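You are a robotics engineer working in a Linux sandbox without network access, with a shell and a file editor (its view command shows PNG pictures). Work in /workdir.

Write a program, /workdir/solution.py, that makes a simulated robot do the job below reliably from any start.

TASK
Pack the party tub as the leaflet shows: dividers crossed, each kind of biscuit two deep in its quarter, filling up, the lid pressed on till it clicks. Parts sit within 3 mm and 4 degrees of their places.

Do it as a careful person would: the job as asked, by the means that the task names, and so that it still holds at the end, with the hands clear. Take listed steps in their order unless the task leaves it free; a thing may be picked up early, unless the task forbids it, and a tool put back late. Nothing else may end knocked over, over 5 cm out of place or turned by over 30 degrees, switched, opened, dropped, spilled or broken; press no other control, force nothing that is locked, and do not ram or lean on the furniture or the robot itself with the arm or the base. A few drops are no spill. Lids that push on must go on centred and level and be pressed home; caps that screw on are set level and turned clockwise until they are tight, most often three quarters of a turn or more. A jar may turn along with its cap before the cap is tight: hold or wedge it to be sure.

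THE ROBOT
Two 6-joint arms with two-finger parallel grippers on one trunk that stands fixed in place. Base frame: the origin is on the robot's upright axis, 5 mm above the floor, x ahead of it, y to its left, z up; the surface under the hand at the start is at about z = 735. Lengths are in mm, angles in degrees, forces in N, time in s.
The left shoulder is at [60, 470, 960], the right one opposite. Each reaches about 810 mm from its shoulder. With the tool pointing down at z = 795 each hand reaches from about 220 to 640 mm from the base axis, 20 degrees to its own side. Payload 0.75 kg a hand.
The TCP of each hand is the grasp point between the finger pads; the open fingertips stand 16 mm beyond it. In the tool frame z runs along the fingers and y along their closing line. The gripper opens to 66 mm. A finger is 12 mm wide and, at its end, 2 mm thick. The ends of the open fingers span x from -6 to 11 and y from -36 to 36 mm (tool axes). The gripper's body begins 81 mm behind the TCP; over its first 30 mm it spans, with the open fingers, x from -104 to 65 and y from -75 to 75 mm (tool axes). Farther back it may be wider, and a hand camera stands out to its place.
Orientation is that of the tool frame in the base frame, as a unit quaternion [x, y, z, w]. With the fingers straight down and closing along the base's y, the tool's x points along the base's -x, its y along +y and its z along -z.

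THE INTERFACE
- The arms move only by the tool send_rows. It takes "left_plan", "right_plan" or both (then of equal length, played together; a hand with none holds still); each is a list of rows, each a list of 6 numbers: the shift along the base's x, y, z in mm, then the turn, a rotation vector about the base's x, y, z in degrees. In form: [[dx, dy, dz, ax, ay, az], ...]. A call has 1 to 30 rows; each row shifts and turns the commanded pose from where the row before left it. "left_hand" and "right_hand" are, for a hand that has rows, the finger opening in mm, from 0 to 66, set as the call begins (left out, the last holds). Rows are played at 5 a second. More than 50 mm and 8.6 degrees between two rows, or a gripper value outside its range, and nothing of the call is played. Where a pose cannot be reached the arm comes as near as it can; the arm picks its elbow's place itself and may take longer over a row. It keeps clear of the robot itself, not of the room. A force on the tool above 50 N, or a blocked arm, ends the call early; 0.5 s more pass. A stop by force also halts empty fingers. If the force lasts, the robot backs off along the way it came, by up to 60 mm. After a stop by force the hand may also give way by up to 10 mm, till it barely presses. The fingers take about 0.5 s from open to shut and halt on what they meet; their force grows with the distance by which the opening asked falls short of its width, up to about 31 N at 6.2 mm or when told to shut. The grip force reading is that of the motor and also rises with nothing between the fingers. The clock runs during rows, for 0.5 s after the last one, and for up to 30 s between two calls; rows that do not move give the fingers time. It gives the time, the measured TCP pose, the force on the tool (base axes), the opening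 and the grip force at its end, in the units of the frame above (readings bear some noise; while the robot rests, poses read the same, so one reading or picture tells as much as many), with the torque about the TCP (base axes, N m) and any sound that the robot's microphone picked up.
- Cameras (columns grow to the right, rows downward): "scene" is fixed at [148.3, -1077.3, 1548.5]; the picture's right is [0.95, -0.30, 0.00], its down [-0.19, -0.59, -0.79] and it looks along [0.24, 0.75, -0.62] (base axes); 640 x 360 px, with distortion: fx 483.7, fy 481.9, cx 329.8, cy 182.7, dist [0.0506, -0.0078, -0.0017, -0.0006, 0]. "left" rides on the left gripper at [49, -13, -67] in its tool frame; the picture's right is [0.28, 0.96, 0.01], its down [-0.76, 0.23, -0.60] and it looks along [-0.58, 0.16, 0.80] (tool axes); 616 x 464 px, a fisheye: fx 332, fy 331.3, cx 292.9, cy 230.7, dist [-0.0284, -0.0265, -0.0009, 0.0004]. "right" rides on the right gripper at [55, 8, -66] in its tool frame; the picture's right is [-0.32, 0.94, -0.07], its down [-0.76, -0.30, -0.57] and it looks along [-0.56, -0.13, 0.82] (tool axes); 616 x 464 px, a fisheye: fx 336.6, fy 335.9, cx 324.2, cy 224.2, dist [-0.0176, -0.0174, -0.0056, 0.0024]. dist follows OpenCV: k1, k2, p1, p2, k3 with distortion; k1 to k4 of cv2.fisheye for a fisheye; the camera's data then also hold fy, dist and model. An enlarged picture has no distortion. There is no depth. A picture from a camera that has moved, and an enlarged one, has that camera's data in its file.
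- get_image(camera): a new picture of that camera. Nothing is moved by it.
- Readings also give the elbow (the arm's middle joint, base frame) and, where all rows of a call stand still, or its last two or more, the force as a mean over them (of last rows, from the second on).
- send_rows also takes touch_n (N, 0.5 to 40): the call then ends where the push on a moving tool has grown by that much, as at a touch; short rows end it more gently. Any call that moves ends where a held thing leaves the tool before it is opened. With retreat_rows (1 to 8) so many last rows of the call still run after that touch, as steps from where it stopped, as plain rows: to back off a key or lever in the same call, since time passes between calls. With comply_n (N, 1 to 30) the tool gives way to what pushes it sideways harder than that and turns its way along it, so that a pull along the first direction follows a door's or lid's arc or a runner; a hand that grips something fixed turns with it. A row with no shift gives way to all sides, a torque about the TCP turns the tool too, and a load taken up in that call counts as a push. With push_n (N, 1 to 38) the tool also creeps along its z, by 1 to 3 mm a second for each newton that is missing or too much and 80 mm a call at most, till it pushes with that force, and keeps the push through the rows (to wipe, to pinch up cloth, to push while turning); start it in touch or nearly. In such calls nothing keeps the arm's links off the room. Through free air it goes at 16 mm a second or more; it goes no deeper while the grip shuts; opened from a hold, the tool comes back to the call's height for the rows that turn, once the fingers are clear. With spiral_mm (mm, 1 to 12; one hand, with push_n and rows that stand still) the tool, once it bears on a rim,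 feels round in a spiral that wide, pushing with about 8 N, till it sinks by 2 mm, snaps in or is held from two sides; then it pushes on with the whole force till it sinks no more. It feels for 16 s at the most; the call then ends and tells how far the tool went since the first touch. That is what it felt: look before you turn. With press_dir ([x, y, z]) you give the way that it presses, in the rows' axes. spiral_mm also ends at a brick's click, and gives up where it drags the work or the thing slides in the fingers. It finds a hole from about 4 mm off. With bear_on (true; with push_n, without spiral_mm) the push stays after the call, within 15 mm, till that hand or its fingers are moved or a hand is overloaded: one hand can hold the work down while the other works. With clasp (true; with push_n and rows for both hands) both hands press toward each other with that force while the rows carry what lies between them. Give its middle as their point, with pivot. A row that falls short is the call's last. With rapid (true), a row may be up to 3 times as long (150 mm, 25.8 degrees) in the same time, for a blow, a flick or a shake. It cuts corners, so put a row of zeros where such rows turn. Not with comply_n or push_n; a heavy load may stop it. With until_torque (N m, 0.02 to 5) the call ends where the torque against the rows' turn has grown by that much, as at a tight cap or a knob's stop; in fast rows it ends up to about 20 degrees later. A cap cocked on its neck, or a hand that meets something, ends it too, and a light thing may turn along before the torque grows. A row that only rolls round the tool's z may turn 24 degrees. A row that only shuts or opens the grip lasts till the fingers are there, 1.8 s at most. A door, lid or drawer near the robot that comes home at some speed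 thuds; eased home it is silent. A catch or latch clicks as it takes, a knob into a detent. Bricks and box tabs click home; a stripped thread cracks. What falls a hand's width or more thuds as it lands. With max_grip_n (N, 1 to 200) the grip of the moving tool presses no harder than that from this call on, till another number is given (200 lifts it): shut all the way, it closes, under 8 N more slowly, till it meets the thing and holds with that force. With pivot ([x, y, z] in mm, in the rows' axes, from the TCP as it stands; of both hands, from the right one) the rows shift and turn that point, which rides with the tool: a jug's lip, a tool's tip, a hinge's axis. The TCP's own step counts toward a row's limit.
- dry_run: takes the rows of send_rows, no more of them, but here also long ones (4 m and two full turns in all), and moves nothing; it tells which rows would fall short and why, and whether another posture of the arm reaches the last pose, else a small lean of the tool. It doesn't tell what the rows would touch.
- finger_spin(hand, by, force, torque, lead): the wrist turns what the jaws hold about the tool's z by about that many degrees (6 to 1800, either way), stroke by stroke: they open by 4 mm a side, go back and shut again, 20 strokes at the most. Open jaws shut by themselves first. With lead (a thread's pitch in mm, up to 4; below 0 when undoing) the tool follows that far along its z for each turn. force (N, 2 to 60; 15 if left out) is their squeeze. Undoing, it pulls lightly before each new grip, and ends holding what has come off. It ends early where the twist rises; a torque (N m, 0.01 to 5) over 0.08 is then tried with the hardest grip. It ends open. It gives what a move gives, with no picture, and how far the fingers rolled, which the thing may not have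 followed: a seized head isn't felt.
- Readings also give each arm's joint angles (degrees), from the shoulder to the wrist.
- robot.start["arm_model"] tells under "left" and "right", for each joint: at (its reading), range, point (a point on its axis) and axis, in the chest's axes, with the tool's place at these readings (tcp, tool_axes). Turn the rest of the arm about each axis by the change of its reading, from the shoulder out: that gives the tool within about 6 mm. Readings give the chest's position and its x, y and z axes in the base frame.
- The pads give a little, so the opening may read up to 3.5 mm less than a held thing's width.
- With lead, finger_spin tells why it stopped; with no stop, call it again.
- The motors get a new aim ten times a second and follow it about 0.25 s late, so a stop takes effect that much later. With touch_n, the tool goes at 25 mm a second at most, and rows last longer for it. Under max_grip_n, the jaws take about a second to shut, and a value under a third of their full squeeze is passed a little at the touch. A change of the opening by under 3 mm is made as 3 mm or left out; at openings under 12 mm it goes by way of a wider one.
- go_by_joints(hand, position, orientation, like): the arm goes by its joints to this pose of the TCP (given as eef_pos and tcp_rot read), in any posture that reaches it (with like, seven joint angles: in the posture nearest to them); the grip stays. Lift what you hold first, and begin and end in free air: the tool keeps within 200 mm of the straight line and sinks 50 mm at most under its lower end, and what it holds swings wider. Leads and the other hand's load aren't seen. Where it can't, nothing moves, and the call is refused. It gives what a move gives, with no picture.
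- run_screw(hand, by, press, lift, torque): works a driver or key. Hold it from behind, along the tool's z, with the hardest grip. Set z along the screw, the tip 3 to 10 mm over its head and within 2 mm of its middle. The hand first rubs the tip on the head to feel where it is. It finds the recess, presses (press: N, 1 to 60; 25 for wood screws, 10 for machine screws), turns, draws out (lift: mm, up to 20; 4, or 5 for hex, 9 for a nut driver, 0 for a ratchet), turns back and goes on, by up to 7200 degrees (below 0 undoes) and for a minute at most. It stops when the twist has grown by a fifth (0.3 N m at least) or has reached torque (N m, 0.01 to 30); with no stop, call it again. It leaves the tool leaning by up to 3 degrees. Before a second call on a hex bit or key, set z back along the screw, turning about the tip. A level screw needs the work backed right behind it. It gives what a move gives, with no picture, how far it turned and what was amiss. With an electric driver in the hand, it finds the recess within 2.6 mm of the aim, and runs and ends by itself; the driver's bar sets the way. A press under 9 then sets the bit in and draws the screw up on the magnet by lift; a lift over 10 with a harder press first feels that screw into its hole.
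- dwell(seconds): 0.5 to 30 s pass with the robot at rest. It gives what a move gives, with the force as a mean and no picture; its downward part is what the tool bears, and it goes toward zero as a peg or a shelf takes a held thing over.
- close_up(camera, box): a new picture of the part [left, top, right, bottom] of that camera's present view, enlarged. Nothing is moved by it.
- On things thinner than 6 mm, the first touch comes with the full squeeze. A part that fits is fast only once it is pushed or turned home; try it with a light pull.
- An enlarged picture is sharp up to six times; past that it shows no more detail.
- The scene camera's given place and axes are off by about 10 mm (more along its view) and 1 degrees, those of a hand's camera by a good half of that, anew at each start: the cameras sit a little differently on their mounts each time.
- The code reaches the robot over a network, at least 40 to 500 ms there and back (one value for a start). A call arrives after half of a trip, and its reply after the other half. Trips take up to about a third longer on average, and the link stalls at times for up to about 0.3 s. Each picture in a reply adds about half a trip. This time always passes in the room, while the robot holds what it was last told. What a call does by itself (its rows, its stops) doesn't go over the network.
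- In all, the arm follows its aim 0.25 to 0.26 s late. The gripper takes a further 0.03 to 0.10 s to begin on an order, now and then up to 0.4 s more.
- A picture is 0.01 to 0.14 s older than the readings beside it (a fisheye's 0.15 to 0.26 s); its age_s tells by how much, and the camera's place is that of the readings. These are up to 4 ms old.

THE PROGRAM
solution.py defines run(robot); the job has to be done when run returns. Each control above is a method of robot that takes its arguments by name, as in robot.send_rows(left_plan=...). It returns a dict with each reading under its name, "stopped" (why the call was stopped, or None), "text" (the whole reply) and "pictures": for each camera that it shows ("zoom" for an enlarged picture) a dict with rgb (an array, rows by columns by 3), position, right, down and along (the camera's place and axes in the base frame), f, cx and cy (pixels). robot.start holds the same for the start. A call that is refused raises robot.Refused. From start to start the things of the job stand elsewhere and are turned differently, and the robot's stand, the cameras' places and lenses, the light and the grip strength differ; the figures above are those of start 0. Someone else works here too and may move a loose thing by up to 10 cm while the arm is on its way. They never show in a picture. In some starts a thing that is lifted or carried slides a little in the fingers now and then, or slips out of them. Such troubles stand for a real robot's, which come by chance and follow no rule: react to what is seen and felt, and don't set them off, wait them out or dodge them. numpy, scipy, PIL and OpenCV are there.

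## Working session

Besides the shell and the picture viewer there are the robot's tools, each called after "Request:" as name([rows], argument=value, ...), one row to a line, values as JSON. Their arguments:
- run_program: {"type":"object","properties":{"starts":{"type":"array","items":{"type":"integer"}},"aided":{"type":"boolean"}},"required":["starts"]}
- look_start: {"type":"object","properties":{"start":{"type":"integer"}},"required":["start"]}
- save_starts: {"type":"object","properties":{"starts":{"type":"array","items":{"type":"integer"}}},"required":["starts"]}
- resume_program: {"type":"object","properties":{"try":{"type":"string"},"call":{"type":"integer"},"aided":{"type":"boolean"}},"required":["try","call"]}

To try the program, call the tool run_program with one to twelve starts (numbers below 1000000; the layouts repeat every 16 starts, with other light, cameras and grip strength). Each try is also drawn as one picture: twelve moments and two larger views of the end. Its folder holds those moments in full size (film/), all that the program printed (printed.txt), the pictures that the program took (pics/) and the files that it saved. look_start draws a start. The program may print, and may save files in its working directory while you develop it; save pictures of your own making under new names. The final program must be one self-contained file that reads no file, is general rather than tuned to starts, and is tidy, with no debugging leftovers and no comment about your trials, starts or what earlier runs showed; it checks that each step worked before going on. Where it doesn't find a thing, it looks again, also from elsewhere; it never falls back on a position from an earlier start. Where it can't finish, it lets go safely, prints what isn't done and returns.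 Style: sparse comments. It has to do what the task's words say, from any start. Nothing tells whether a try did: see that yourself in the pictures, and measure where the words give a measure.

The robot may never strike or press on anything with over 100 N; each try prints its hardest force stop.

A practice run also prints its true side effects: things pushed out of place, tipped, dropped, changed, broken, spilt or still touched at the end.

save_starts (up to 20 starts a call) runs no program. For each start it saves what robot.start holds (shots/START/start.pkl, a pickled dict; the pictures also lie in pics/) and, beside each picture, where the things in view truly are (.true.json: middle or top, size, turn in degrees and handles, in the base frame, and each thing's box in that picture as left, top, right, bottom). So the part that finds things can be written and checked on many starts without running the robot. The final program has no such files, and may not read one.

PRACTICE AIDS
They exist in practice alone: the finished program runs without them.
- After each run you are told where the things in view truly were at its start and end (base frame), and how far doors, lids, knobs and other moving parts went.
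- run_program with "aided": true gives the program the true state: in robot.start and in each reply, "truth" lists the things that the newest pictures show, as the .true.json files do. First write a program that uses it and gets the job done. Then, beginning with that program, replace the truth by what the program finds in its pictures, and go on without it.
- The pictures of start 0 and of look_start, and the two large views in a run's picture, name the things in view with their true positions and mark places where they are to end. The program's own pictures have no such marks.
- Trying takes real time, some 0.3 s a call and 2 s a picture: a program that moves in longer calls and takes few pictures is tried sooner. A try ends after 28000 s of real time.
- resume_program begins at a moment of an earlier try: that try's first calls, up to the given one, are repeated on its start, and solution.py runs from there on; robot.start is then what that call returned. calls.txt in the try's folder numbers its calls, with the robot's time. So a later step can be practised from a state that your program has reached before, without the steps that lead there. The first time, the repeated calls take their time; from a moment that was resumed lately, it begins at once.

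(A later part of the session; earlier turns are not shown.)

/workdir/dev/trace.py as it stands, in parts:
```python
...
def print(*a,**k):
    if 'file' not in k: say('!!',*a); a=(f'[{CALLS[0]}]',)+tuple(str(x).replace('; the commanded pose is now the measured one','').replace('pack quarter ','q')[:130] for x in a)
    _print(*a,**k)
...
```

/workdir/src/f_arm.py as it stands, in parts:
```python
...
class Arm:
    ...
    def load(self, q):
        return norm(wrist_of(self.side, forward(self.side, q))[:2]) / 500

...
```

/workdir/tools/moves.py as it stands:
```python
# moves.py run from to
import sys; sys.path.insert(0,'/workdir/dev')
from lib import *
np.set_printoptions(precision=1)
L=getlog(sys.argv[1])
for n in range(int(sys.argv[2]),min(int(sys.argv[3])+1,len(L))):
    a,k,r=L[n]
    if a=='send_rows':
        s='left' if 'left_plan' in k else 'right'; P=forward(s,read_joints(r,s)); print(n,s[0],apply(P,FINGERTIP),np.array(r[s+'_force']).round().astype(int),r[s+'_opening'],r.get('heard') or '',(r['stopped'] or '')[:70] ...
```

```bash
cd /workdir && cat src/f_arm.py
```

```text
# ---------------------------------------------------------------- moving an arm

REACH = 580.0
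PLATFORM_FRONT, PLATFORM_HALF, PLATFORM_TOP = 175.0, 605.0, 835.0
TREMOR = np.array([0.08, 0.12, 0.16, 0.16, 0.15, 0.16])
COMPLIANCE = np.array([0, 0.011, 0.0073, 0, 0, 0])
FINGERTIP = np.array([3.4, 0.0, 16.0])


def pointing(heading, pitch=0.0, roll=0.0):
    """The tool pointing down with its camera looking along the heading, the fingers pitched that way."""
    return rot_z(heading) @ rot_y(180 - pitch) @ rot([roll, 0, 0])


def tips_at(R, point):
    return frame(R, point - R @ FINGERTIP)


class Arm:
    """Friction makes each joint trail its command by some slack, so the command leads by as much."""

    def __init__(self, robot, world, side):
        self.robot, self.world, self.side = robot, world, side
        self.reply = robot.start
        self.clicked = False
        self.held = None
        self.command = self.joints - self.sag(self.joints)
        self.friction = np.array([0.13, 1.22, 0.37, 0.12, 0.25, 0.16])
        # for each joint, the covariance of its command and its friction
        self.cov = np.array([np.diag([0.1, (0.2 * f) ** 2]) for f in self.friction])

    @property
    def joints(self):
        return self.world.joints[self.side]

    @property
    def pose(self):
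        return self.world.pose(self.side)

    @property
    def tips(self):
        return apply(self.pose, FINGERTIP)

    @property
    def opening(self):
        return self.reply[self.side + "_opening"]

    def bearing(self, point):
        x, y = (point - SHOULDERS[self.side])[:2]
        return np.degrees(np.arctan2(y, x))

    def reaches(self, T):
        q = self.world.joints_for(self.side, T)
        T = forward(self.side, q)
        wrist, body = wrist_of(self.side, T), apply(T, [0, 0, -95])
        front, half = (177, 350) if body[2] > 940 else (216, PLATFORM_HALF + 35)
        clear = body[0] > front + max(50 * abs(T[0, 1]), -36 * T[0, 0]) or abs(body[1]) > half
        return (clear and 130 < norm(wrist[:2]) and norm(wrist) < REACH
                and abs(q[3]) < 80 and 6 < q[4] < 120 and abs(q[5]) < 165)

    def barrier(self, *poses):
        """An endless cost unless the arm reaches all these poses."""
        return 0 if all(self.reaches(T) for T in poses) else np.inf

    def load(self, q):
        return norm(wrist_of(self.side, forward(self.side, q))[:2]) / 500

    def slack(self, q):
        return self.friction * [1, 0.3 + 0.7 * self.load(q), 1, 1, 1, 1]

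    def sag(self, q):
        return np.array([0, 1.42 * self.load(q), max(1.1 * np.sin(np.radians(q[1] + q[2])) - 0.58, 0), 0, 0, 0])

    def send(self, rows, opening=None, **options):
        options[self.side + "_plan"] = np.round(rows, 4).tolist()
        if opening is not None:
            options[self.side + "_hand"] = float(np.clip(opening, 0, 66))
        self.reply = self.robot.send_rows(**options)
        self.clicked |= any(word in str(self.reply.get("heard")) for word in ("snap", "click"))
        for side in SHOULDERS:
            self.world.moved(side, read_joints(self.reply, side))
        return self.reply

    def follow(self, path, in_touch=False, **options):
        """Plays joint waypoints. Returns why the move was stopped, if it was."""
        q, run, commands = self.joints, np.zeros(6), [self.command]
        for target in path:
            step = target - q
            step *= (step * run > 0) | (abs(step) > 0.6 * TREMOR)
            run = np.where(run * step < 0, step, run + step)
            q = q + step
            commands.append(target - self.sag(target) + np.sign(run) * self.slack(target))
        rows = []
        for a, b in zip(commands, commands[1:]):
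            row = difference(forward(self.side, b), forward(self.side, a))
            parts = int(max(norm(row[:3]) / 48, norm(row[3:]) / 8.3)) + 1
            rows += [row / parts] * parts
        rows += [np.zeros(6)] * 2
        for i in range(0, len(rows), 30):
            if self.send(rows[i:i + 30], **options)["stopped"]:
                self.forget_command()
                return self.reply["stopped"]
        self.cov[:, 0, 0] += TREMOR ** 2 * (0.06 + norm(commands[-1] - self.command) / 100)
        self.command = commands[-1]
        if not in_touch:
            self.learn(np.sign(run) * ((run + self.joints - q) * np.sign(run) > TREMOR))
        return None

    def learn(self, dragged):
        slack = self.slack(self.joints)
        lead = self.command - self.joints + self.sag(self.joints)
        for j in range(6):
            way = dragged[j] or np.sign(lead[j]) * (abs(lead[j]) > slack[j])
            if way:
                effect = np.array([-1.0, way * slack[j] / self.friction[j]])
                gain = self.cov[j] @ effect / (effect @ self.cov[j] @ effect + TREMOR[j] ** 2)
                change = gain * (lead[j] - way * slack[j])
                self.command[j] += change[0]
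                self.friction[j] = max(self.friction[j] + change[1], 0.02)
                self.cov[j] -= np.outer(gain, effect @ self.cov[j])

    def forget_command(self):
        self.command = self.joints - self.sag(self.joints)
        self.cov[:, 0, 0] = 4.0

    def glide(self, *poses, step=30.0, **options):
        """Moves along straight lines through these poses."""
        path = [self.joints]
        for T in poses:
            start, goal = path[-1], self.world.joints_for(self.side, T)
            A, B = forward(self.side, start), forward(self.side, goal)
            turn = max(norm(difference(B, A)[3:]), abs(goal[5] - start[5]) / 1.5)
            count = int(max(norm(B[:3, 3] - A[:3, 3]) / step, turn / 7.5)) + 1
            for t in np.arange(1, count + 1) / count:
                q = backward(self.side, frame(unit(((1 - t) * A + t * B)[:3, :3].T).T, ((1 - t) * A + t * B)[:3, 3]))
                path.append(np.r_[q[:5], (1 - t) * start[5] + t * goal[5]])
        return self.follow(path[1:], **options)

    def miss(self, T, lever=40.0, upright=0.5):
        """How far the tool is from a pose, in mm, counting turns at the end of a lever."""
        error = difference(T, self.pose)
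        return norm(np.r_[error[:2], upright * error[2], lever * np.radians(error[3:])])

    def go(self, *poses, within=None, lever=40.0, upright=0.5, **options):
        """Glides through the poses and, if asked, corrects until it is near enough to the last one."""
        stopped = self.glide(*poses, **options)
        for attempt in range(10):
            if stopped:
                raise Failed(f"the {self.side} arm was stopped: {stopped}")
            if within is None or self.miss(poses[-1], lever, upright) < within + 0.04 * attempt ** 2:
                return
            stopped = self.glide(poses[-1])
        raise Failed(f"the {self.side} arm did not get to its place")

    def grip(self, opening, force=None):
        options = {} if force is None else {"max_grip_n": force}
        self.send(np.zeros((4, 6)), opening, **options)
        return self.opening

    def press(self, force):
        """Bears straight down from where the tool is, loading only the joints that carry the force."""
        q = self.joints
        drop = np.array([forward(self.side, q)[2, 3] - forward(self.side, q + 0.01 * e)[2, 3] for e in np.eye(6)])
        strain = force * drop / 0.01 * COMPLIANCE
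        goal = q - self.sag(q) + strain + np.clip(strain, 0, self.slack(q)) * [0, 1, 0, 0, 0, 0]
        row = difference(forward(self.side, goal), forward(self.side, self.command))
        self.command = goal
        if self.send([row / 6] * 6 + [np.zeros(6)] * 4)["stopped"]:
            self.forget_command()
```

```bash
cd /workdir && sed -n 268,328p src/h_job.py && cat tools/tr.sh && ls runs/022_start33 runs/022_start33/film && tools/tr.sh 022_start33 25 48
```

```text
    def look_into_tub(self, arm, towards):
        """Measures the tub and its contents from above. Returns the parts that are about where they should be."""
        self.world.fade("tub", 1.0, spread(1.5, 0, 0, 0.7))
        for _ in range(2):
            self.aim(arm, self.place("tub", (*towards, 20)), 185, pitch=-10)
            view = self.eyes.look(arm.side)
            if arm.held:
                self.eyes.track_held(view, arm)
            if self.eyes.find(view, "tub") or self.eyes.track_tub(view, self.fitted):
                return [name for name in self.contents() if self.eyes.track(view, name)]
            self.locate(arm, "tub")
        raise Failed("the tub cannot be made out")

    def room(self, T, opening, skip=None):
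        """The least gap between the hand at this pose and the table, the tub, its dividers or a biscuit."""
        world, k = self.world, self.world.scale
        points, corners = apply(T, finger_points(opening)), apply(T, HAND_CORNERS)
        local = apply(inverse(world.pose("tub")), points) / k
        far, near, z = abs(local[:, :2]).max(1), abs(local[:, :2]).min(1), local[:, 2]
        wall = TUB_FOOT_HALF - 1.25 + (TUB_HALF - TUB_FOOT_HALF) * z / TUB_HEIGHT
        gaps = [z.min(), np.maximum(abs(far - wall) - 1.25, 3 * (z - TUB_HEIGHT)).min(),
                np.max([near - 1.5, far - DIVIDER_HALF, 3 * (z - TUB_FLOOR - DIVIDER_HEIGHT)], 0).min()]
        if min(gaps[1:]) < -0.6:
            return -np.inf
        gaps += [self.eyes.biscuit_gap(name, points) for name in self.eyes.loose.union(*self.stacks) if name != skip]
        for name, top in (("tub", TUB_HEIGHT), ("lid", BOARD_TOP + KNOB_TOP)):
            over = abs(apply(inverse(world.pose(name)), corners)[:, :2]).max(1) < TUB_HALF * k + 25
            gaps.append((corners[:, 2] - self.on_table(0, 0)[2] - np.where(over, top, 14) * k).min())
        return min(gaps)

    def squeeze(self, T, opening, skip):
        """The cost of a tight place for the hand."""
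        return 10 * max(2.0 - self.room(T, opening, skip), 0)

    # ------------------------------------------------------------ dividers

    def find_divider(self, name):
        eyes, arm = self.eyes, self.right
        guesses = [self.place(name)] if name in eyes.things else []
        away = unit((self.place("lid") - self.place("tub")) * [1, 1, 0])
        guesses += [self.place("lid") + 150 * rot_z(turn) @ away for turn in (0, 50, -50, 110, -110)]
        for guess in guesses:
            guess = np.maximum(guess, [230, -np.inf, 0])
            self.aim(arm, guess, 280, 0)
            lines = eyes.divider_lines(eyes.look(arm.side), guess, 150)
            for T in lines:
                centre = T[:3, 3]
                heading = wrap(yaw_of(T), 180)
                across = rot_z(heading)[:, 1]
                across = across * np.sign(across @ (centre - self.place("lid")))
                for side in (1, -1):
                    self.aim(arm, centre + 75 * side * across + 17 * UP, 210, heading)
                    view = eyes.look(arm.side, centre + ring(115, 17, 12))
                    if eyes.identify_divider(view, centre, name):
                        return
        raise Failed(f"the {name} was not found")

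    def divider_seat(self, name, flip, height=0.0):
        turn = 90 * (SLOTS[name] > 0) + flip
        return self.world.pose("tub") @ frame(rot_z(turn), (TUB_FLOOR * self.world.scale + height) * UP)

#!/bin/bash
# tr.sh run from to [pattern]
awk -F'[][]' -v a=$2 -v b=$3 '$2>=a && $2<=b' /workdir/runs/$1/trace.txt | grep -v "trial n" | grep -E "${4:-.}" | sed -E 's/ +/ /g; s/change in (right|left) frame//; s/ biscuit//g; s/surprise/s/; s/share //' | awk '/ accept /{sub(/^\[[0-9]+\] accept [^:]*:/,""); printf " =>%s", $0; next} {printf "\n%s", $0} END{print ""}' | cut -c1-${W:-190}
runs/022_start33:
calls.txt
film
film.png
log.pkl
pics
printed.txt
solution.py
trace.txt
views.pkl

runs/022_start33/film:
00_0s.png
01_23s.png
02_44s.png
03_63s.png
04_81s.png
05_99s.png
06_114s.png
07_140s.png
08_165s.png
09_197s.png
10_234s.png
11_269s.png

[25] drawn_order -> ((0.4200676471221148), ('butter', 'strawberry', 'chocolate', 'pandan'), ((54), (57)))
[25] read_leaflet -> ('butter', 'strawberry', 'chocolate', 'pandan')
[25] == fit_divider lower divider
[25] == take_divider lower divider
[25] == find_divider lower divider
[29] slot_scores -> {1: ((0.36994937), (-10.5)), -1: ((1.0312569), (-13.5))}
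[29] slot_scores -> {1: ((2.4362476), (-6.0)), -1: ((0.39450213), (-10.0))}
[29] slot_scores -> {1: ((0.2788893), (45.0)), -1: ((0.27810505), (-51.0))} =>  [-0.7 -0.2 -1.2 0.4 0.3 -0.1] k 1.040
[29] identify_divider -> True
[30] go right calls 1 err [-0.4 -1.6 0.9 0.0 0.2 -0.4] F [1.1, -1.65, 5.51]
[31] fit right lower divider n35/42 0.83 s 1.8 =>  [-2.2 -0.0 0.3 -0.1 -0.2 0.3] k 1.040
[32] go right calls 1 err [-0.7 -0.5 -0.4 -0.3 -0.0 0.3] F [0.88, -1.92, 5.5]
[33] go right calls 1 err [-0.2 0.3 -0.4 0.3 0.0 -0.0] F [1.1, 0.42, 5.43]
[34] fit right lower divider n45/47 0.96 s 2.1 =>  [-0.2 -0.0 2.6 -0.2 0.5 0.0] k 1.042
[36] go right calls 2 err [-0.3 -0.3 -0.1 -0.1 0.0 0.0] F [-2.42, 1.7, -0.5]
[36] close_on lower divider tips in thing [-21.9 0.4 22.2] pitch 0
[36] == close_on right lower divider 200
[37] grip (0, 200) {} -> 2.0 33.3
[38] fit right lower divider n22/27 0.81 s 2.3 =>  [ 0.3 -0.1 -2.3 -0.3 -0.0 0.2] k 1.042
[38] held lower divider True slide [ 0.0 0.0 -0.0 0.0 0.0 0.0]
[40] STOPPED stopped in row 12 (right hand): the held thing left the tool; the commanded pose is now the measured one
[40] !! cross the dividers: the right arm was stopped: stopped in row 12 (right hand): the held thing left the tool; the commanded pose is now the measured one
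[40] == recover
[41] grip (0,) {} -> 0.0 24.8
[41] == note_loss lower divider
[41] == fit_divider lower divider
[41] == take_divider lower divider
[41] == find_divider lower divider
[47] slot_scores -> {1: ((0.5128887), (26.0)), -1: ((0.51630324), (22.5))}
[47] identify_divider -> False
```

```bash
cd /workdir && cat src/g_eyes.py
```

```text
# ---------------------------------------------------------------- finding and following things

class Thing:
    """How a part looks, the convex bodies that hide what is behind it, what it stands on,
    and its play there and in a grip."""

    def __init__(self, shape, pattern, bodies, level, play=(0.5, 0.4), slide=(2.5, 0.5, 2.5, 1, 4, 2)):
        self.shape, self.pattern, self.bodies, self.level = shape, pattern, bodies, level
        self.play, self.slide = spread(25, *play, 10), np.array(slide)


def biscuit(kind=None, channel="colour", play=(4, 3)):
    shape = partial(biscuit_shape, girth=GIRTHS.get(kind, 1.0), channel=channel)
    return Thing(shape, BISCUIT_PATTERN, [np.r_[ring(22, 0, 16), ring(22, BISCUIT_HEIGHT, 16)]], TRAY_FLOOR, play)


def divider(slot, channel):
    bodies = [box((x, x + 38), (-1.5, 1.5), (0, DIVIDER_HEIGHT)) for x in range(-76, 76, 38)]
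    return Thing(partial(divider_shape, slot=slot, channel=channel), DIVIDER_PATTERN, bodies, BOARD_TOP,
                 slide=(2.5, 0, 2.5, 0, 5, 0))


def kind_of(name):
    return name.split()[0]


GIRTHS = dict(zip(KINDS, (0.99, 1.003, 1.014, 0.993)))
SLOTS = {"lower divider": 1, "upper divider": -1}
TUB = Thing(tub_shape, TUB_PATTERN, [], 0.0, (0.1, 0.1))
LID_BODIES = [KNOB] + [box((x, x + 54), (LID_PANE_HALF, LID_HALF), (3, 10)) @ R.T for R in SIDES for x in (-81, -27, 27)]
LID = Thing(lid_shape, LID_PATTERN, LID_BODIES, BOARD_TOP)
FALLEN_LID = Thing(lid_shape, LID_PATTERN, LID_BODIES, 22.0, (18, 12))
LEANS = [np.eye(3)] + [rot_z(turn) @ rot_y(tilt) for tilt, step in ((30, 60), (60, 40), (90, 30))
                       for turn in range(0, 360, step)]


class Eyes:
    """Takes pictures and feeds what they show to the filter."""

    def __init__(self, robot, world, arms):
        self.robot, self.world, self.arms = robot, world, arms
        self.things = {}
        self.loose = set()
        self.serial = itertools.count(1)
        self.lenses = {camera: View(picture, camera) for camera, picture in robot.start["pictures"].items()}

    def calibrate(self, side, view):
        """Finds where a hand's camera truly sits from the outline of the fingers."""
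        def shape(eye):
            return finger_shape(eye, self.arms[side].opening)

        T = self.world.pose(side, view.camera)
        pieces = apply(T, shape(inverse(T)[:3, 3])[0][1])
        inward = 3 * edge_normals(view.project(pieces))
        shifts = np.array(list(itertools.product(range(-20, 21), range(-20, 21), range(-21, 22, 3))), float)
        pixels = view.project(pieces[:, 0] + shifts[:, None])
        light = np.minimum(view.channels["light"], 1.2)
        score = np.nansum(sample(light, pixels - inward) - sample(light, pixels + inward), 1)
        fit = self.world.fit(view, side, shape, shifted(T, shifts[score.argmax()]), 2.5)
        if fit.share > 0.7:
            self.world.accept(view, side, fit)
        return fit.share > 0.7

    def take(self, camera, points=None):
        """A new picture, enlarged round these points of the base frame where that helps."""
        lens, picture = self.lenses[camera], None
        if points is not None:
            pixels = lens.project(apply(inverse(self.world.pose(lens.camera)), points))
            low, high = np.clip(pixels.min(0), 0, lens.size), np.clip(pixels.max(0), 0, lens.size)
            if 20 < (high - low).min() and (high - low).max() < 430:
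                box = [int(v) for v in np.r_[low, high]]
                picture = self.robot.close_up(camera=camera, box=box)["pictures"]["zoom"]
        if picture is None:
            picture = self.robot.get_image(camera=camera)["pictures"][camera]
        return View(picture, camera)

    def look(self, camera, points=None):
        """A new picture with the robot masked."""
        return self.mask(self.take(camera, points))

    def mask(self, view):
        for side, arm in self.arms.items():
            T = self.world.pose(side, view.camera)
            for finger in (-1, 1):
                taper = np.concatenate([finger_corners(arm.opening, finger, length) for length in (15, 30, 45, 60)])
                for part in (taper, knuckle_corners(arm.opening, finger)):
                    view.hidden += view.patch(apply(T, part), 3)
        black = ((view.channels["light"] < 0.5) & (view.channels["colour"] < 0.45)).astype(np.float32)
        view.hidden += cv2.dilate(cv2.erode(black, np.ones((7, 7), np.uint8)), np.ones((11, 11), np.uint8))
        return view

    def candidates(self, view, thing, centre, radius, count):
        world = self.world
        base = world.pose("table")[2, 3] + thing.level * world.scale
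        return thing.pattern.search(view, world.pose(view.camera), base, world.scale, centre, radius, count)

    def stand(self, name, thing, T):
        """Enters a thing as standing upright at about this place."""
        local = inverse(self.world.pose("table")) @ T
        anchor = frame(rot_z(yaw_of(local)), [*local[:2, 3], thing.level * self.world.scale])
        self.things[name] = thing
        self.world.link(name, "table", anchor, thing.play)

    def placed(self, view, fit):
        """The pose of a fit in the base frame."""
        return self.world.pose(view.camera) @ frame(fit.pose[:3, :3], fit.pose[:3, 3] * self.world.scale)

    def trial(self, view, thing, T, reach=7.0):
        """Fits a thing near this pose without any change to what is known."""
        self.stand("trial", thing, T)
        return self.world.fit(view, "trial", thing.shape, reach=reach)

    def adopt(self, view, name, thing, T, share=0.6, count=22, reach=7.0):
        """Enters a thing afresh if the picture shows it near this pose."""
        fit = self.trial(view, thing, T, reach)
        good = fit.share >= share and fit.count >= count and fit.surprise < 5
        if good:
            self.stand(name, thing, T)
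            self.world.accept(view, name, fit)
        return good

    def refit(self, view, name, start=None, reach=None):
        """Fits a known thing, beginning where it is thought to be or at this pose in the base frame."""
        if start is not None:
            start = inverse(self.world.pose(view.camera)) @ start
            start[:3, 3] /= self.world.scale
        return self.world.fit(view, name, self.things[name].shape, start, reach)

    def best_fit(self, view, name, starts, reach=2.5):
        return max((self.refit(view, name, T, reach) for T in starts), key=lambda fit: fit.support - fit.surprise)

    def believe(self, view, name, fit, share, count):
        good = fit.share >= share and fit.count >= count and fit.surprise < 5
        if good:
            self.world.accept(view, name, fit)
        return good

    def track(self, view, name, share=0.6, count=16, start=None):
        """Refines a thing that is about where it is thought to be."""
        return self.believe(view, name, self.refit(view, name, start, None if start is None else 6.0), share, count)

    def track_held(self, view, arm):
        """Refines what a hand holds, which may have slid or swung between the fingers."""
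        world, name, grip = self.world, arm.held, arm.side + " grip"
        world.fade(grip, 1.0, 0.05 * self.things[name].slide)
        firm, cov = self.refit(view, name), world.cov.copy()
        world.fade(grip, 1.0, self.things[name].slide)
        starts = [world.pose(grip) @ frame(rot_y(swing)) @ world.pose(name, grip) for swing in (0, -5, 5, -11, 11)]
        slid = self.best_fit(view, name, starts)
        starts = [shifted(self.placed(view, slid), shift * world.pose(grip)[:3, 0]) for shift in range(-4, 5, 2)]
        slid = self.best_fit(view, name, starts, 1.3)
        seen = slid.support - slid.surprise > firm.support + 2.5 and self.believe(view, name, slid, 0.6, 14)
        if not seen:
            world.cov = cov
            seen = self.believe(view, name, firm, 0.5, 10) or self.track_swung(view, name, grip)
        view.hidden += self.patch(view, name)
        return seen

    def track_swung(self, view, name, grip):
        """Looks for a held thing that has been knocked far round between the fingers."""
        world = self.world
        (side, anchor), mean, cov = world.links[grip], world.mean.copy(), world.cov.copy()

        def swung(angle):
            world.link(grip, side, anchor @ frame(rot_y(angle)), self.things[name].slide)
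            return self.refit(view, name, reach=6.0)

        if self.believe(view, name, swung(max(range(-60, 61, 6), key=lambda angle: swung(angle).support)), 0.7, 20):
            return True
        world.links[grip], world.mean, world.cov = (side, anchor), mean, cov
        return False

    def patch(self, view, name):
        """A mask of what a thing covers in a picture."""
        T = self.world.pose(name, view.camera)
        return sum(view.patch(apply(T, body * self.world.scale), 2) for body in self.things[name].bodies)

    def track_tub(self, view, contents, rim=True):
        """Refines the tub's pose from its own outline and those of its contents, as one body."""
        world = self.world
        parts = [(self.things[name].shape, world.expect(name, "tub")[0]) for name in ["tub"] * rim + contents]

        def shape(eye):
            return [(channel, apply(T, pieces), np.hypot(roughness, 0.2)) for part, T in parts
                    for channel, pieces, roughness in part(apply(inverse(T), eye))]

        fit = max((world.fit(view, "tub", shape, reach=reach) for reach in (2.0, 4.5, 9.0)), key=lambda fit: fit.support)
        return self.believe(view, "tub", fit, 0.5, 14)

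    def find(self, view, name):
        """Tracks the tub or the lid, and searches round its place if it is not there."""
        if self.track(view, name, share=0.68):
            return True
        thing, last = self.things[name], self.world.pose(name)
        for _, T in self.candidates(view, thing, last[:3, 3], 130, 3):
            T = frame(rot_z(yaw_of(last) + wrap(yaw_of(T) - yaw_of(last), 90)), T[:3, 3])
            if self.track(view, name, 0.65, 22, T) or any(
                    self.adopt(view, name, thing, T, 0.7, 30, reach) for reach in (7.0, 18.0)):
                return True
        return False

    def within(self, name, point, margin=0.0):
        """Whether a point lies over or under the tub or the lid."""
        return (name in self.things and abs(apply(inverse(self.world.pose(name)), point)[:2]).max()
                < TUB_HALF * self.world.scale + margin)

    def in_tub(self, point, margin=0.0):
        return self.within("tub", point, margin)

    def of_kind(self, kind):
        return sorted(name for name in self.loose if kind_of(name) == kind)

    def notice_biscuits(self, view, play=(4, 3)):
        """Brings the list of biscuits outside the tub up to date. Returns those that the picture shows."""
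        camera, seen = self.world.pose(view.camera), []
        for score, T in self.candidates(view, biscuit(), camera[:3, 3], 420, 24):
            if score < 0.6 or self.in_tub(T[:3, 3]):
                continue
            fit = self.trial(view, biscuit(play=play), T)
            kind, T = biscuit_kind(view, fit.pose), frame(p=self.placed(view, fit)[:3, 3])
            if kind is None or fit.share < 0.7 or fit.count < 24:
                continue
            distances = {name: norm(self.world.pose(name)[:2, 3] - T[:2, 3]) for name in self.of_kind(kind)}
            name = min(distances, key=distances.get, default=None)
            if name is None or distances[name] > 36:
                name = f"{kind} biscuit {next(self.serial)}"
            if name not in seen and (name in self.loose and self.track(view, name, start=T)
                                     or self.adopt(view, name, biscuit(kind, play=play), T)):
                self.loose.add(name)
                seen.append(name)
        for name in self.loose - set(seen):
            colour = visible(view, view.channels["colour"], self.world.pose(name, view.camera), ring(14, 8, 12))
            if (colour < 0.3).mean() > 0.9 and not self.in_tub(self.world.pose(name)[:3, 3]):
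                self.loose.remove(name)
        return seen

    def pin(self, view, name):
        """Keeps a picture's viewpoint under this name, so that it stays of use after the arm has moved."""
        self.world.link(name, "tub", self.world.pose(view.camera, "tub"), spread(0.7, 0.7, 0.15, 0.15))
        view.camera = name
        return view

    def blobs(self, views, kind, known, centre, radius, heights):
        """The points where all the pictures show most of a kind's colour; known biscuits count for little."""
        steps = np.arange(-radius, radius, 3.0)
        grid = np.stack(np.meshgrid(centre[0] + steps, centre[1] + steps, self.world.pose("table")[2, 3] + heights), -1)
        votes = []
        for view in views:
            image = kind_mask(view.rgb, kind)
            view.channels["kind"] = 2 * image
            for name in known:
                image = np.minimum(image, 1 - self.patch(view, name) * (1 if name in self.loose else 0.7))
            votes.append(np.nan_to_num(visible(view, image, inverse(self.world.pose(view.camera)), grid), nan=0.1))
        solid = np.min(votes, 0)
        score = ndimage.gaussian_filter(solid, 3) - ndimage.gaussian_filter(solid, (12, 12, 3))
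        peaks = (score == ndimage.maximum_filter(score, 15)) & (score > 0.06)
        return grid[peaks][np.argsort(-score[peaks])][:2]

    def fit_stray(self, views, kind, known, centre):
        """The pose of a biscuit of this kind that lies anyhow near the centre and is none of the known ones."""
        world, thing = self.world, biscuit(kind, "kind")
        middle = BISCUIT_MIDDLE * world.scale

        def settle(T, play, reach):
            mean, cov, support = world.mean.copy(), world.cov.copy(), 0.0
            world.link("trial", "tub", inverse(world.pose("tub")) @ T, spread(play, play, 2 * play, 2 * play))
            for view in views:
                fit = world.fit(view, "trial", thing.shape, reach=reach)
                world.accept(view, "trial", fit)
                support += (fit.support - fit.surprise ** 2 / 2) / max(fit.seen.sum(), 20) / len(views)
            T = world.pose("trial")
            world.mean, world.cov = mean, cov
            clash = any(self.biscuit_gap(name, apply(T, middle + ring(9, 0, 8))) < -1 for name in known)
            return support - clash, T

        starts = [frame(R, point - R @ middle) for R in LEANS
                  for point in self.blobs(views, kind, known, centre, 60, np.arange(3, 56, 3))[:1]]
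        starts += [shifted(world.pose(name), 2 * middle) for name in known]
        rough = sorted((settle(T, 9.0, 9.0) for T in starts), key=lambda result: -result[0])
        fine = [settle(settle(T, 5.0, 4.0)[1], 2.0, 2.0) for _, T in rough[:8]]
        support, T = max(fine, key=lambda result: result[0], default=(0, None))
        return self.face_up(views, T) if support > 0.45 else None

    def face_up(self, views, T):
        """A biscuit's pose, turned over if need be so that its z points out of the filling."""
        world, vote = self.world, 0.0
        turned = T @ frame(rot_y(180), 2 * BISCUIT_MIDDLE * world.scale)
        for view, (sign, pose) in itertools.product(views, ((1, T), (-1, turned))):
            local = inverse(world.pose(view.camera)) @ pose
            local[:3, 3] /= world.scale
            vote += sign * max(unit(inverse(local)[:3, 3])[2], 0) ** 3 * (2 if biscuit_kind(view, local) else -1)
        return T if vote > 0 else turned

    def biscuit_gap(self, name, points):
        """How far the nearest of these points is outside a biscuit."""
        k = self.world.scale
        local = apply(inverse(self.world.pose(name)), points) - k * BISCUIT_MIDDLE
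        return np.maximum(norm(local[:, :2]) - k * BISCUIT_RADIUS, abs(local[:, 2]) - k * BISCUIT_HEIGHT / 2).min()

    def divider_lines(self, view, centre, radius):
        """Poses of what may be upright dividers, unsure along their length."""
        world, lines = self.world, []
        base = world.pose("table")[2, 3] + BOARD_TOP * world.scale
        for pattern, least, most in ((DIVIDER_PATTERN, 0.55, 2), (RIDGE_PATTERN, 0.65, 4)):
            for score, T in pattern.search(view, world.pose(view.camera), base, world.scale, centre, radius, 14):
                if (score > least and len(lines) < most
                        and not any(self.within(name, T[:3, 3], 2) for name in ("tub", "lid"))
                        and all(abs(apply(inverse(other), T[:3, 3])[1]) > 12 for other in lines)):
                    lines.append(T)
        return lines

    def identify_divider(self, view, centre, name):
        """Enters the divider if the picture shows its slot. Tells whether it does."""
        options = []
        for T in self.divider_lines(view, centre, 110):
            fit = self.trial(view, divider(0, "pale"), T, 5.0)
            scores = slot_scores(view, fit.pose)
            score, shift = scores[SLOTS[name]]
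            if fit.share > 0.45 and score > max(1.2, scores[-SLOTS[name]][0]):
                options.append((score, self.placed(view, fit) @ frame(p=(shift * self.world.scale, 0, 0))))
        return any(self.adopt(view, name, divider(SLOTS[name], "pale"), T, 0.55, 20, 2.5)
                   for _, T in sorted(options, key=lambda option: -option[0]))

    def clutter(self, view, points):
        """How much edge or colour the picture shows at points of the base frame, from 0 to 1; NaN if unseen."""
        light = np.log(view.channels["light"])
        edges = cv2.morphologyEx(cv2.blur(light, (3, 3)), cv2.MORPH_GRADIENT, np.ones((3, 3), np.uint8))
        image = np.clip(np.maximum(edges / 0.2 - 0.25, view.channels["colour"] / 0.3 - 1), 0, 1)
        return visible(view, image, inverse(self.world.pose(view.camera)), points)

    def read_leaflet(self, side):
        """The kinds in the order of the quarters, if this camera sees them drawn behind the tub."""
        tub = self.world.pose("tub")
        camera = inverse(self.world.pose(side + " camera"))
        up, across = np.mgrid[420:30:-1, 450:-450:-1]
        plane = apply(tub, np.dstack([300 + 0.57 * up, across, 0.82 * up]))

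        def read(view, points):
            return drawn_order(np.nan_to_num(visible(view, view.rgb, camera, points), nan=0.5))

        score, _, (row, column) = read(self.look(side), plane)
        if score < 0.04:
            return None
        panel = plane[max(row - 55, 0):row + 55, max(column - 55, 0):column + 55]
        score, order, _ = read(self.take(side, panel[::10, ::10].reshape(-1, 3)), panel)
        return order if score > 0.15 else None
```

```bash
cd /workdir && python3 tools/moves.py 022_start33 36 42; cat runs/022_start33/printed.txt | head -30; sed -n 36,44p runs/022_start33/calls.txt | cut -c1-400; tools/tr.sh 022_start35 68 100
```

```text
36 r [ 320.5 -706.4  762.7] [-1  1 -1] 20.0  
37 r [ 320.6 -706.4  762.7] [ 0  0  0] 2.0  
39 r [ 319.1 -705.9  785.4] [ -1   1 -12] 2.0  
40 r [ 317.5 -704.9  896.5] [ 3 -1  1] 0.0  stopped in row 12 (right hand): the held thing left the tool; the comm
41 r [ 317.5 -704.9  896.5] [ 2 -2  1] 0.0  
42 r [ 264.5 -691.8  935.8] [ 9 -9 -2] 66.0  
[40] cross the dividers: the right arm was stopped: stopped in row 12 (right hand): the held thing left the tool
[57] cross the dividers: the lower divider was not found
[73] cross the dividers: the lower divider was not found
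[85] cross the dividers: the lower divider was not found
[105] cross the dividers: the lower divider was not found
[125] cross the dividers: the lower divider was not found
[145] cross the dividers: the lower divider was not found
[161] cross the dividers: the lower divider was not found
[162] Not done: cross the dividers; pack the biscuits; press the lid on
36 69.7 s send_rows
37 71.4 s send_rows
38 71.6 s get_image
39 74.2 s send_rows
40 77.4 s send_rows
41 78.9 s send_rows
42 81.0 s send_rows
43 81.2 s get_image
44 83.3 s send_rows

[68] go right calls 3 err [-0.5 0.8 0.6 0.3 0.3 -0.2] F [10.32, -0.57, -5.44]
[69] fit right upper divider n57/68 0.84 s 1.0 =>  [ 0.9 -0.0 -0.8 0.0 -0.1 -0.0] k 0.931
[70] go right calls 1 err [ 0.6 0.2 0.5 0.1 0.0 -0.2] F [31.3, -0.57, -4.79]
[70] close_on upper divider tips in thing [-21.4 -0.2 19.2] pitch 5
[70] == close_on right upper divider 200
[71] grip (0, 200) {} -> 1.9 23.1
[72] fit right upper divider n16/19 0.84 s 0.8 =>  [ 0.4 -0.0 -0.8 0.0 -0.0 -0.1] k 0.931
[72] held upper divider True slide [ 0.0 0.0 -0.0 0.0 -0.0 0.0]
[74] == hover right
[76] go right calls 2 err [ 0.3 0.9 1.7 0.2 0.2 -0.3] F [-2.35, -3.49, -7.75]
[77] fit right upper divider n30/31 0.97 s 1.9 =>  [ 3.6 -0.0 -0.6 -0.1 -1.6 -0.0] k 0.931
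[77] held upper divider True slide [ 4.2 0.0 -0.4 0.0 -1.5 0.0]
[77] fit right tub n70/80 0.88 s 0.5 =>  [-0.7 0.3 -0.1 -0.0 -0.1 -0.1] k 0.930
[78] go right calls 1 err [ 0.1 0.2 0.9 0.3 -0.1 0.1] F [-16.5, -14.04, -0.68]
[79] fit right upper divider n31/32 0.97 s 1.2 =>  [ 0.1 -0.0 0.0 -0.1 -0.5 -0.0] k 0.929
[79] held upper divider True slide [ 4.5 0.0 -0.6 0.0 -1.9 0.0]
[79] fit right tub n71/84 0.85 s 0.6 =>  [-0.1 -0.0 -0.1 0.1 -0.0 0.1] k 0.929
[80] go right calls 1 err [-0.2 0.1 1.0 0.1 0.1 -0.1] F [-16.96, -16.19, -0.54]
[83] go right calls 3 err [ 0.6 0.1 0.7 -0.0 -0.2 0.1] F [8.11, 6.67, 1.27]
[84] go right calls 1 err [-1.0 0.5 -0.0 -0.0 -0.1 -0.2] F [17.92, 16.94, -3.36]
[85] fit right upper divider n28/32 0.88 s 1.3 =>  [-2.5 -0.0 -1.8 -0.1 -5.9 -0.0] k 0.929
[85] held upper divider True slide [ 4.5 0.0 -0.5 0.0 -7.8 0.0]
[85] fit right tub n63/73 0.86 s 0.3 =>  [-0.0 0.1 -0.2 0.0 -0.0 -0.1] k 0.929
[87] go right calls 2 err [-0.1 0.4 0.7 0.0 -0.1 0.2] F [-4.88, -3.32, 4.46]
[90] !! cross the dividers: the upper divider stuck on its way down
[90] == recover
[91] grip (0,) {} -> 1.9 22.9
[92] == look_into_tub right
[94] fit right upper divider n30/32 0.94 s 3.8 =>  [ -3.6 0.0 -6.9 0.1 -17.6 0.1] k 0.929
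[94] held upper divider True slide [ 7.1 0.0 1.1 0.0 -25.4 0.0]
[94] fit right tub n30/38 0.79 s 2.3 =>  [-1.3 4.2 0.4 -0.2 -0.2 -0.4] k 0.929
[94] fit right lower divider n23/23 1.00 s 2.3 =>  [-0.4 0.2 0.5 -0.7 -0.1 -0.0] k 0.929
[94] TUB est | true 
[94] == fit_divider upper divider
[94] == hover right
```

View /workdir/runs/022_start33/film.png

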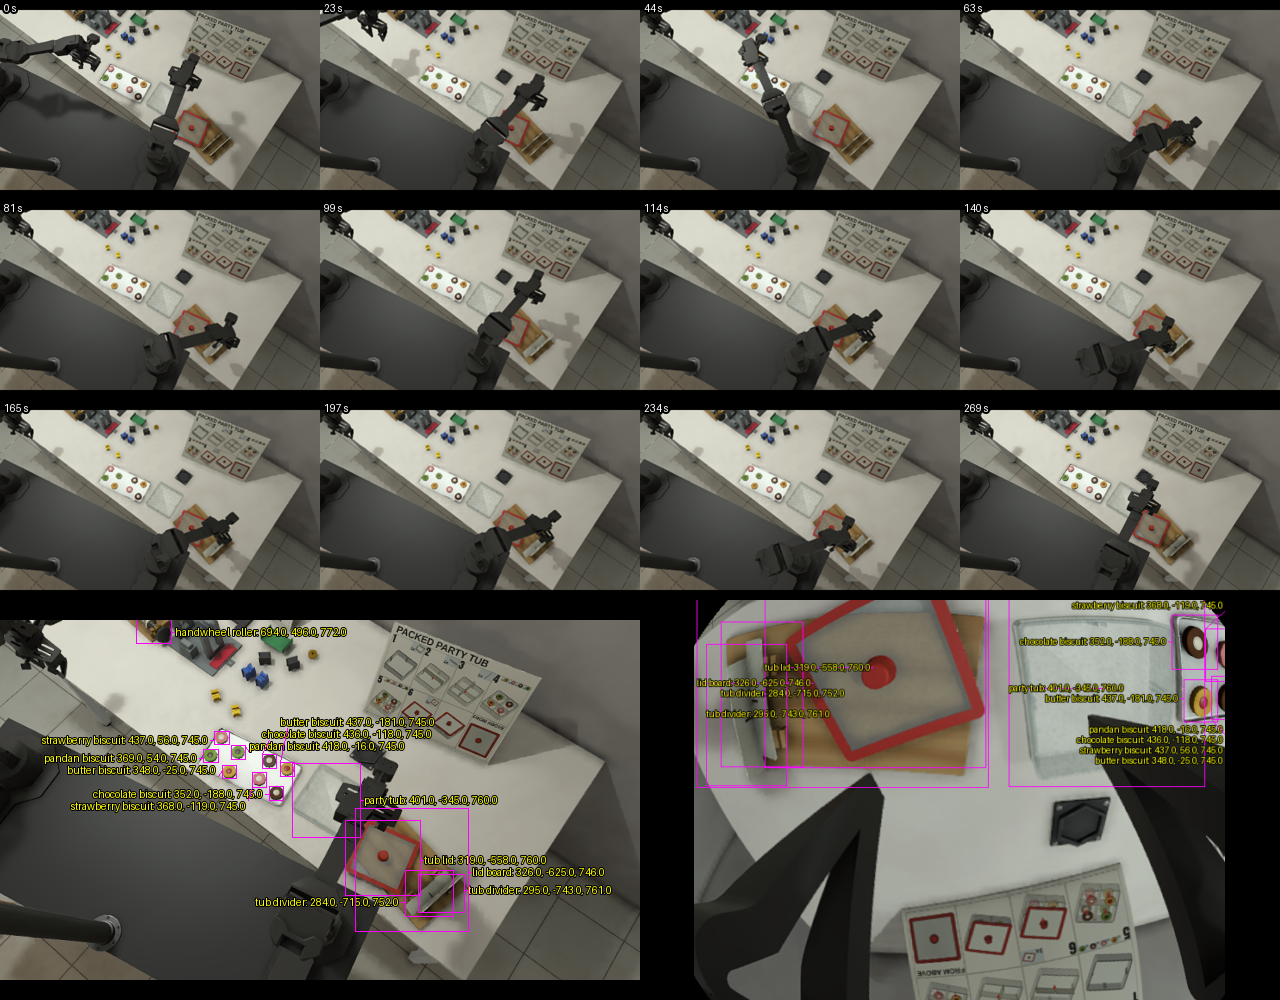

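```bash
cd /workdir && grep -l "held thing left" runs/*/printed.txt; for r in runs/02[12]_start3[346] runs/021_start47; do echo $r; grep -E "held thing left" $r/trace.txt | cut -c1-120 | head -3; done; cat tools/moves.py; ls runs/021_start34; python3 - <<'E'
import pickle
log=pickle.load(open('/workdir/runs/022_start33/log.pkl','rb'))
print(type(log),len(log))
for e in log[37:42]:
    print({k:(v if k not in('pictures','truth') else '..') for k,v in e.items()} if isinstance(e,dict) else [str(x)[:900] for x in e])
E
```

```text
runs/014_start1/printed.txt
runs/014_start2/printed.txt
runs/018_start10/printed.txt
runs/018_start8/printed.txt
runs/021_start34/printed.txt
runs/021_start36/printed.txt
runs/021_start47/printed.txt
runs/022_start33/printed.txt
runs/021_start33
runs/021_start34
[306] STOPPED stopped in row 7 (right hand): the held thing left the tool; the commanded pose is now the measured one
[306] !! pack quarter 3, layer 2: the right arm was stopped: stopped in row 7 (right hand): the held thing left the tool
runs/021_start36
[373] STOPPED stopped in row 12 (left hand): the held thing left the tool; the commanded pose is now the measured one
[373] !! pack quarter 4, layer 2: the left arm was stopped: stopped in row 12 (left hand): the held thing left the tool;
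runs/022_start33
[40] STOPPED stopped in row 12 (right hand): the held thing left the tool; the commanded pose is now the measured one
[40] !! cross the dividers: the right arm was stopped: stopped in row 12 (right hand): the held thing left the tool; the
runs/022_start34
runs/021_start47
[318] STOPPED stopped in row 4 (right hand): the held thing left the tool; the commanded pose is now the measured one
[318] !! pack quarter 3, layer 2: the right arm was stopped: stopped in row 4 (right hand): the held thing left the tool
# moves.py run from to
import sys; sys.path.insert(0,'/workdir/dev')
from lib import *
np.set_printoptions(precision=1)
L=getlog(sys.argv[1])
for n in range(int(sys.argv[2]),min(int(sys.argv[3])+1,len(L))):
    a,k,r=L[n]
    if a=='send_rows':
        s='left' if 'left_plan' in k else 'right'; P=forward(s,read_joints(r,s)); print(n,s[0],apply(P,FINGERTIP),np.array(r[s+'_force']).round().astype(int),r[s+'_opening'],r.get('heard') or '',(r['stopped'] or '')[:70])
calls.txt
film
film.png
log.pkl
pics
printed.txt
solution.py
trace.txt
views.pkl
<class 'list'> 163
['send_rows', "{'max_grip_n': 200, 'right_plan': [[0.0, 0.0, 0.0, 0.0, 0.0, 0.0], [0.0, 0.0, 0.0, 0.0, 0.0, 0.0], [0.0, 0.0, 0.0, 0.0, 0.0, 0.0], [0.0, 0.0, 0.0, 0.0, 0.0, 0.0]], 'right_hand': 0.0}", '{\'stopped\': None, \'text\': "time_s: 71.4\\nleft_eef_pos: [328.5, 475.6, 977.8]\\nleft_tcp_rot: [0.033, 0.999, 0.033, 0.02]\\nleft_force: [5.3, -1.2, 4.8]\\nleft_mean force: [4.64, -1.16, 4.49]\\nleft_moment: [0.1, 0.3, 0.06]\\nleft_opening: 66.0\\nleft_grip_force: 0.0\\nleft_joint angles: [1.6, -16.3, 0.0, 123.3, -4.0, 70.7, -0.9]\\nleft_elbow: [33.0, 471.0, 1264.9]\\nright_eef_pos: [323.8, -707.1, 778.8]\\nright_tcp_rot: [0.191, 0.982, -0.015, 0.002]\\nright_force: [-0.3, 0.2, 0.1]\\nright_mean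 force: [-0.3, -0.28, -0.26]\\nright_moment: [0.2, 0.12, -0.07]\\nright_opening: 2.0\\nright_grip_force: 33.3\\nright_joint angles: [-41.2, 22.1, 0.0, 120.2, -2.4, 36.8, -17.3]\\nright_elbow: [186.1, -581.1, 1216.1]\\nright joints allow a turn about the tool\'s z of: [190.0, -150.0]\\nchest position: [-0.1, -0.0, 959.9]\\nchest axes: [[1.0, 0.0, 0.0], [0.0, 1.0, 0.0], [0.0, 0.0, 1.0]]", \'time_s\': 71.4, \'left_eef_pos\': [']
['get_image', "{'camera': 'right'}", "{'stopped': None, 'text': 'taken', 'taken': '', 'truth': [{'name': 'party tub', 'centre': [401.0, -345.0, 760.0], 'size': [167.0, 167.0, 49.0], 'yaw': -95.0, 'tilt': 0, 'foot_top_z': [735.0, 784.0]}, {'name': 'tub divider', 'centre': [297.0, -693.0, 762.0], 'size': [159.0, 3.0, 35.0], 'yaw': 157.0, 'tilt': 0, 'foot_top_z': [744.0, 779.0]}, {'name': 'tub divider', 'centre': [296.0, -742.0, 761.0], 'size': [159.0, 3.0, 35.0], 'yaw': 157.0, 'tilt': 180, 'foot_top_z': [744.0, 779.0]}, {'name': 'pandan biscuit', 'centre': [369.0, 54.0, 745.0], 'size': [43.0, 43.0, 13.0], 'yaw': -62.0, 'tilt': 0, 'foot_top_z': [739.0, 752.0]}, {'name': 'pandan biscuit', 'centre': [418.0, -16.0, 745.0], 'size': [43.0, 43.0, 13.0], 'yaw': 78.0, 'tilt': 0, 'foot_top_z': [739.0, 752.0]}, {'name': 'chocolate biscuit', 'centre': [352.0, -188.0, 745.0], 'size': [43.0, 43.0, 13.0], 'yaw': -126.0, 'tilt': 0, 'foot_top_"]
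['send_rows', "{'right_plan': [[-0.424, -0.1005, 7.5706, -0.3842, -0.2432, 0.0054], [-0.1551, 0.0585, 4.1281, -0.0188, 0.0028, -0.0139], [1.3863, -1.298, 5.6774, -0.2063, -0.209, -0.0166], [-0.1905, 0.0805, 4.6603, -0.0209, 0.0031, -0.0166], [-0.1919, 0.0817, 4.6612, -0.0208, 0.0031, -0.0166], [-0.1934, 0.083, 4.6621, -0.0208, 0.0032, -0.0166], [0.0, 0.0, 0.0, 0.0, 0.0, 0.0], [0.0, 0.0, 0.0, 0.0, 0.0, 0.0]]}", '{\'stopped\': None, \'text\': "time_s: 74.2\\nleft_eef_pos: [328.5, 475.6, 977.8]\\nleft_tcp_rot: [0.033, 0.999, 0.033, 0.02]\\nleft_force: [4.8, -0.3, 4.2]\\nleft_mean force: [4.56, -1.18, 4.67]\\nleft_moment: [0.15, 0.28, 0.04]\\nleft_opening: 66.0\\nleft_grip_force: 0.1\\nleft_joint angles: [1.6, -16.3, 0.0, 123.3, -4.0, 70.7, -0.9]\\nleft_elbow: [33.0, 471.0, 1264.9]\\nright_eef_pos: [322.5, -706.8, 801.3]\\nright_tcp_rot: [0.19, 0.982, -0.013, -0.004]\\nright_force: [-0.8, 1.3, -11.5]\\nright_mean force: [-0.54, 0.42, -10.13]\\nright_moment: [-0.26, -0.2, 0.06]\\nright_opening: 2.0\\nright_grip_force: 33.1\\nright_joint angles: [-41.2, 18.7, 0.0, 119.6, -2.4, 41.5, -17.6]\\nright_elbow: [175.0, -569.9, 1224.9]\\nright joints allow a turn about the tool\'s z of: [190.0, -150.0]\\nchest position: [-0.1, -0.0, 959.9]\\nchest axes: [[1.0, 0.0, 0.0], [0.0, 1.0, 0.0], [0.0, 0.0, 1.0]]", \'time_s\': 74.2, \'left_eef_p']
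['send_rows', "{'right_plan': [[-0.5944, 0.0448, 9.7854, 0.0883, 0.2127, 0.1188], [-0.4475, 0.2526, 11.1758, -0.0845, -0.0495, -0.0716], [-0.457, 0.2609, 11.1787, -0.0841, -0.0491, -0.0708], [-0.2713, 0.5045, 11.1713, -0.0148, -0.1087, -0.1417], [-0.4719, 0.2854, 11.1807, -0.0812, -0.0496, -0.0663], [-0.483, 0.2947, 11.18, -0.0807, -0.049, -0.0656], [-0.4944, 0.3043, 11.1782, -0.0801, -0.0483, -0.065], [-0.506, 0.3139, 11.1751, -0.0795, -0.0475, -0.0646], [-0.5176, 0.3235, 11.1709, -0.0788, -0.0467, -0.0643], [-0.529, 0.3329, 11.1656, -0.0781, -0.0459, -0.0642], [0.0, 0.0, 0.0, 0.0, 0.0, 0.0], [0.0, 0.0, 0.0, 0.0, 0.0, 0.0]]}", '{\'stopped\': \'stopped in row 12 (right hand): the held thing left the tool; the commanded pose is now the measured one\', \'text\': "time_s: 77.4\\nleft_eef_pos: [328.5, 475.6, 977.7]\\nleft_tcp_rot: [0.033, 0.999, 0.033, 0.02]\\nleft_force: [-0.9, 0.3, -1.5]\\nleft_mean force: [4.17, -1.75, 4.36]\\nleft_moment: [0.05, -0.27, -0.05]\\nleft_opening: 66.0\\nleft_grip_force: 0.1\\nleft_joint angles: [1.6, -16.2, 0.0, 123.3, -4.0, 70.7, -0.9]\\nleft_elbow: [33.0, 471.0, 1264.9]\\nright_eef_pos: [320.8, -705.6, 912.5]\\nright_tcp_rot: [0.195, 0.981, -0.019, -0.001]\\nright_force: [2.7, -1.3, 1.1]\\nright_mean force: [0.35, -0.66, -8.25]\\nright_moment: [0.04, 0.15, 0.01]\\nright_opening: 0.0\\nright_grip_force: 25.3\\nright_joint angles: [-41.0, 4.7, 0.0, 113.5, -2.2, 60.9, -17.5]\\nright_elbow: [123.1, -525.0, 1254.1]\\nright joints allow a turn about the tool\'s z of: [190.0, -150.0]\\nchest position: [-0.1, -0.0, ']
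['send_rows', "{'right_plan': [[0.0, 0.0, 0.0, 0.0, 0.0, 0.0], [0.0, 0.0, 0.0, 0.0, 0.0, 0.0], [0.0, 0.0, 0.0, 0.0, 0.0, 0.0], [0.0, 0.0, 0.0, 0.0, 0.0, 0.0]], 'right_hand': 0.0}", '{\'stopped\': None, \'text\': "time_s: 78.9\\nleft_eef_pos: [328.5, 475.6, 977.7]\\nleft_tcp_rot: [0.033, 0.999, 0.033, 0.02]\\nleft_force: [-1.0, 0.5, -2.6]\\nleft_mean force: [-0.59, -0.35, -1.7]\\nleft_moment: [0.09, -0.27, 0.0]\\nleft_opening: 66.0\\nleft_grip_force: 0.1\\nleft_joint angles: [1.6, -16.2, 0.0, 123.3, -4.0, 70.7, -0.9]\\nleft_elbow: [33.0, 471.0, 1264.9]\\nright_eef_pos: [320.8, -705.6, 912.5]\\nright_tcp_rot: [0.195, 0.981, -0.019, -0.001]\\nright_force: [2.3, -2.4, 0.7]\\nright_mean force: [2.62, -1.87, 0.96]\\nright_moment: [0.06, 0.12, -0.01]\\nright_opening: 0.0\\nright_grip_force: 24.8\\nright_joint angles: [-41.0, 4.7, 0.0, 113.5, -2.2, 60.9, -17.5]\\nright_elbow: [123.1, -525.0, 1254.1]\\nright joints allow a turn about the tool\'s z of: [190.0, -150.0]\\nchest position: [-0.1, -0.0, 959.9]\\nchest axes: [[1.0, 0.0, 0.0], [0.0, 1.0, 0.0], [0.0, 0.0, 1.0]]", \'time_s\': 78.9, \'left_eef_pos']
```

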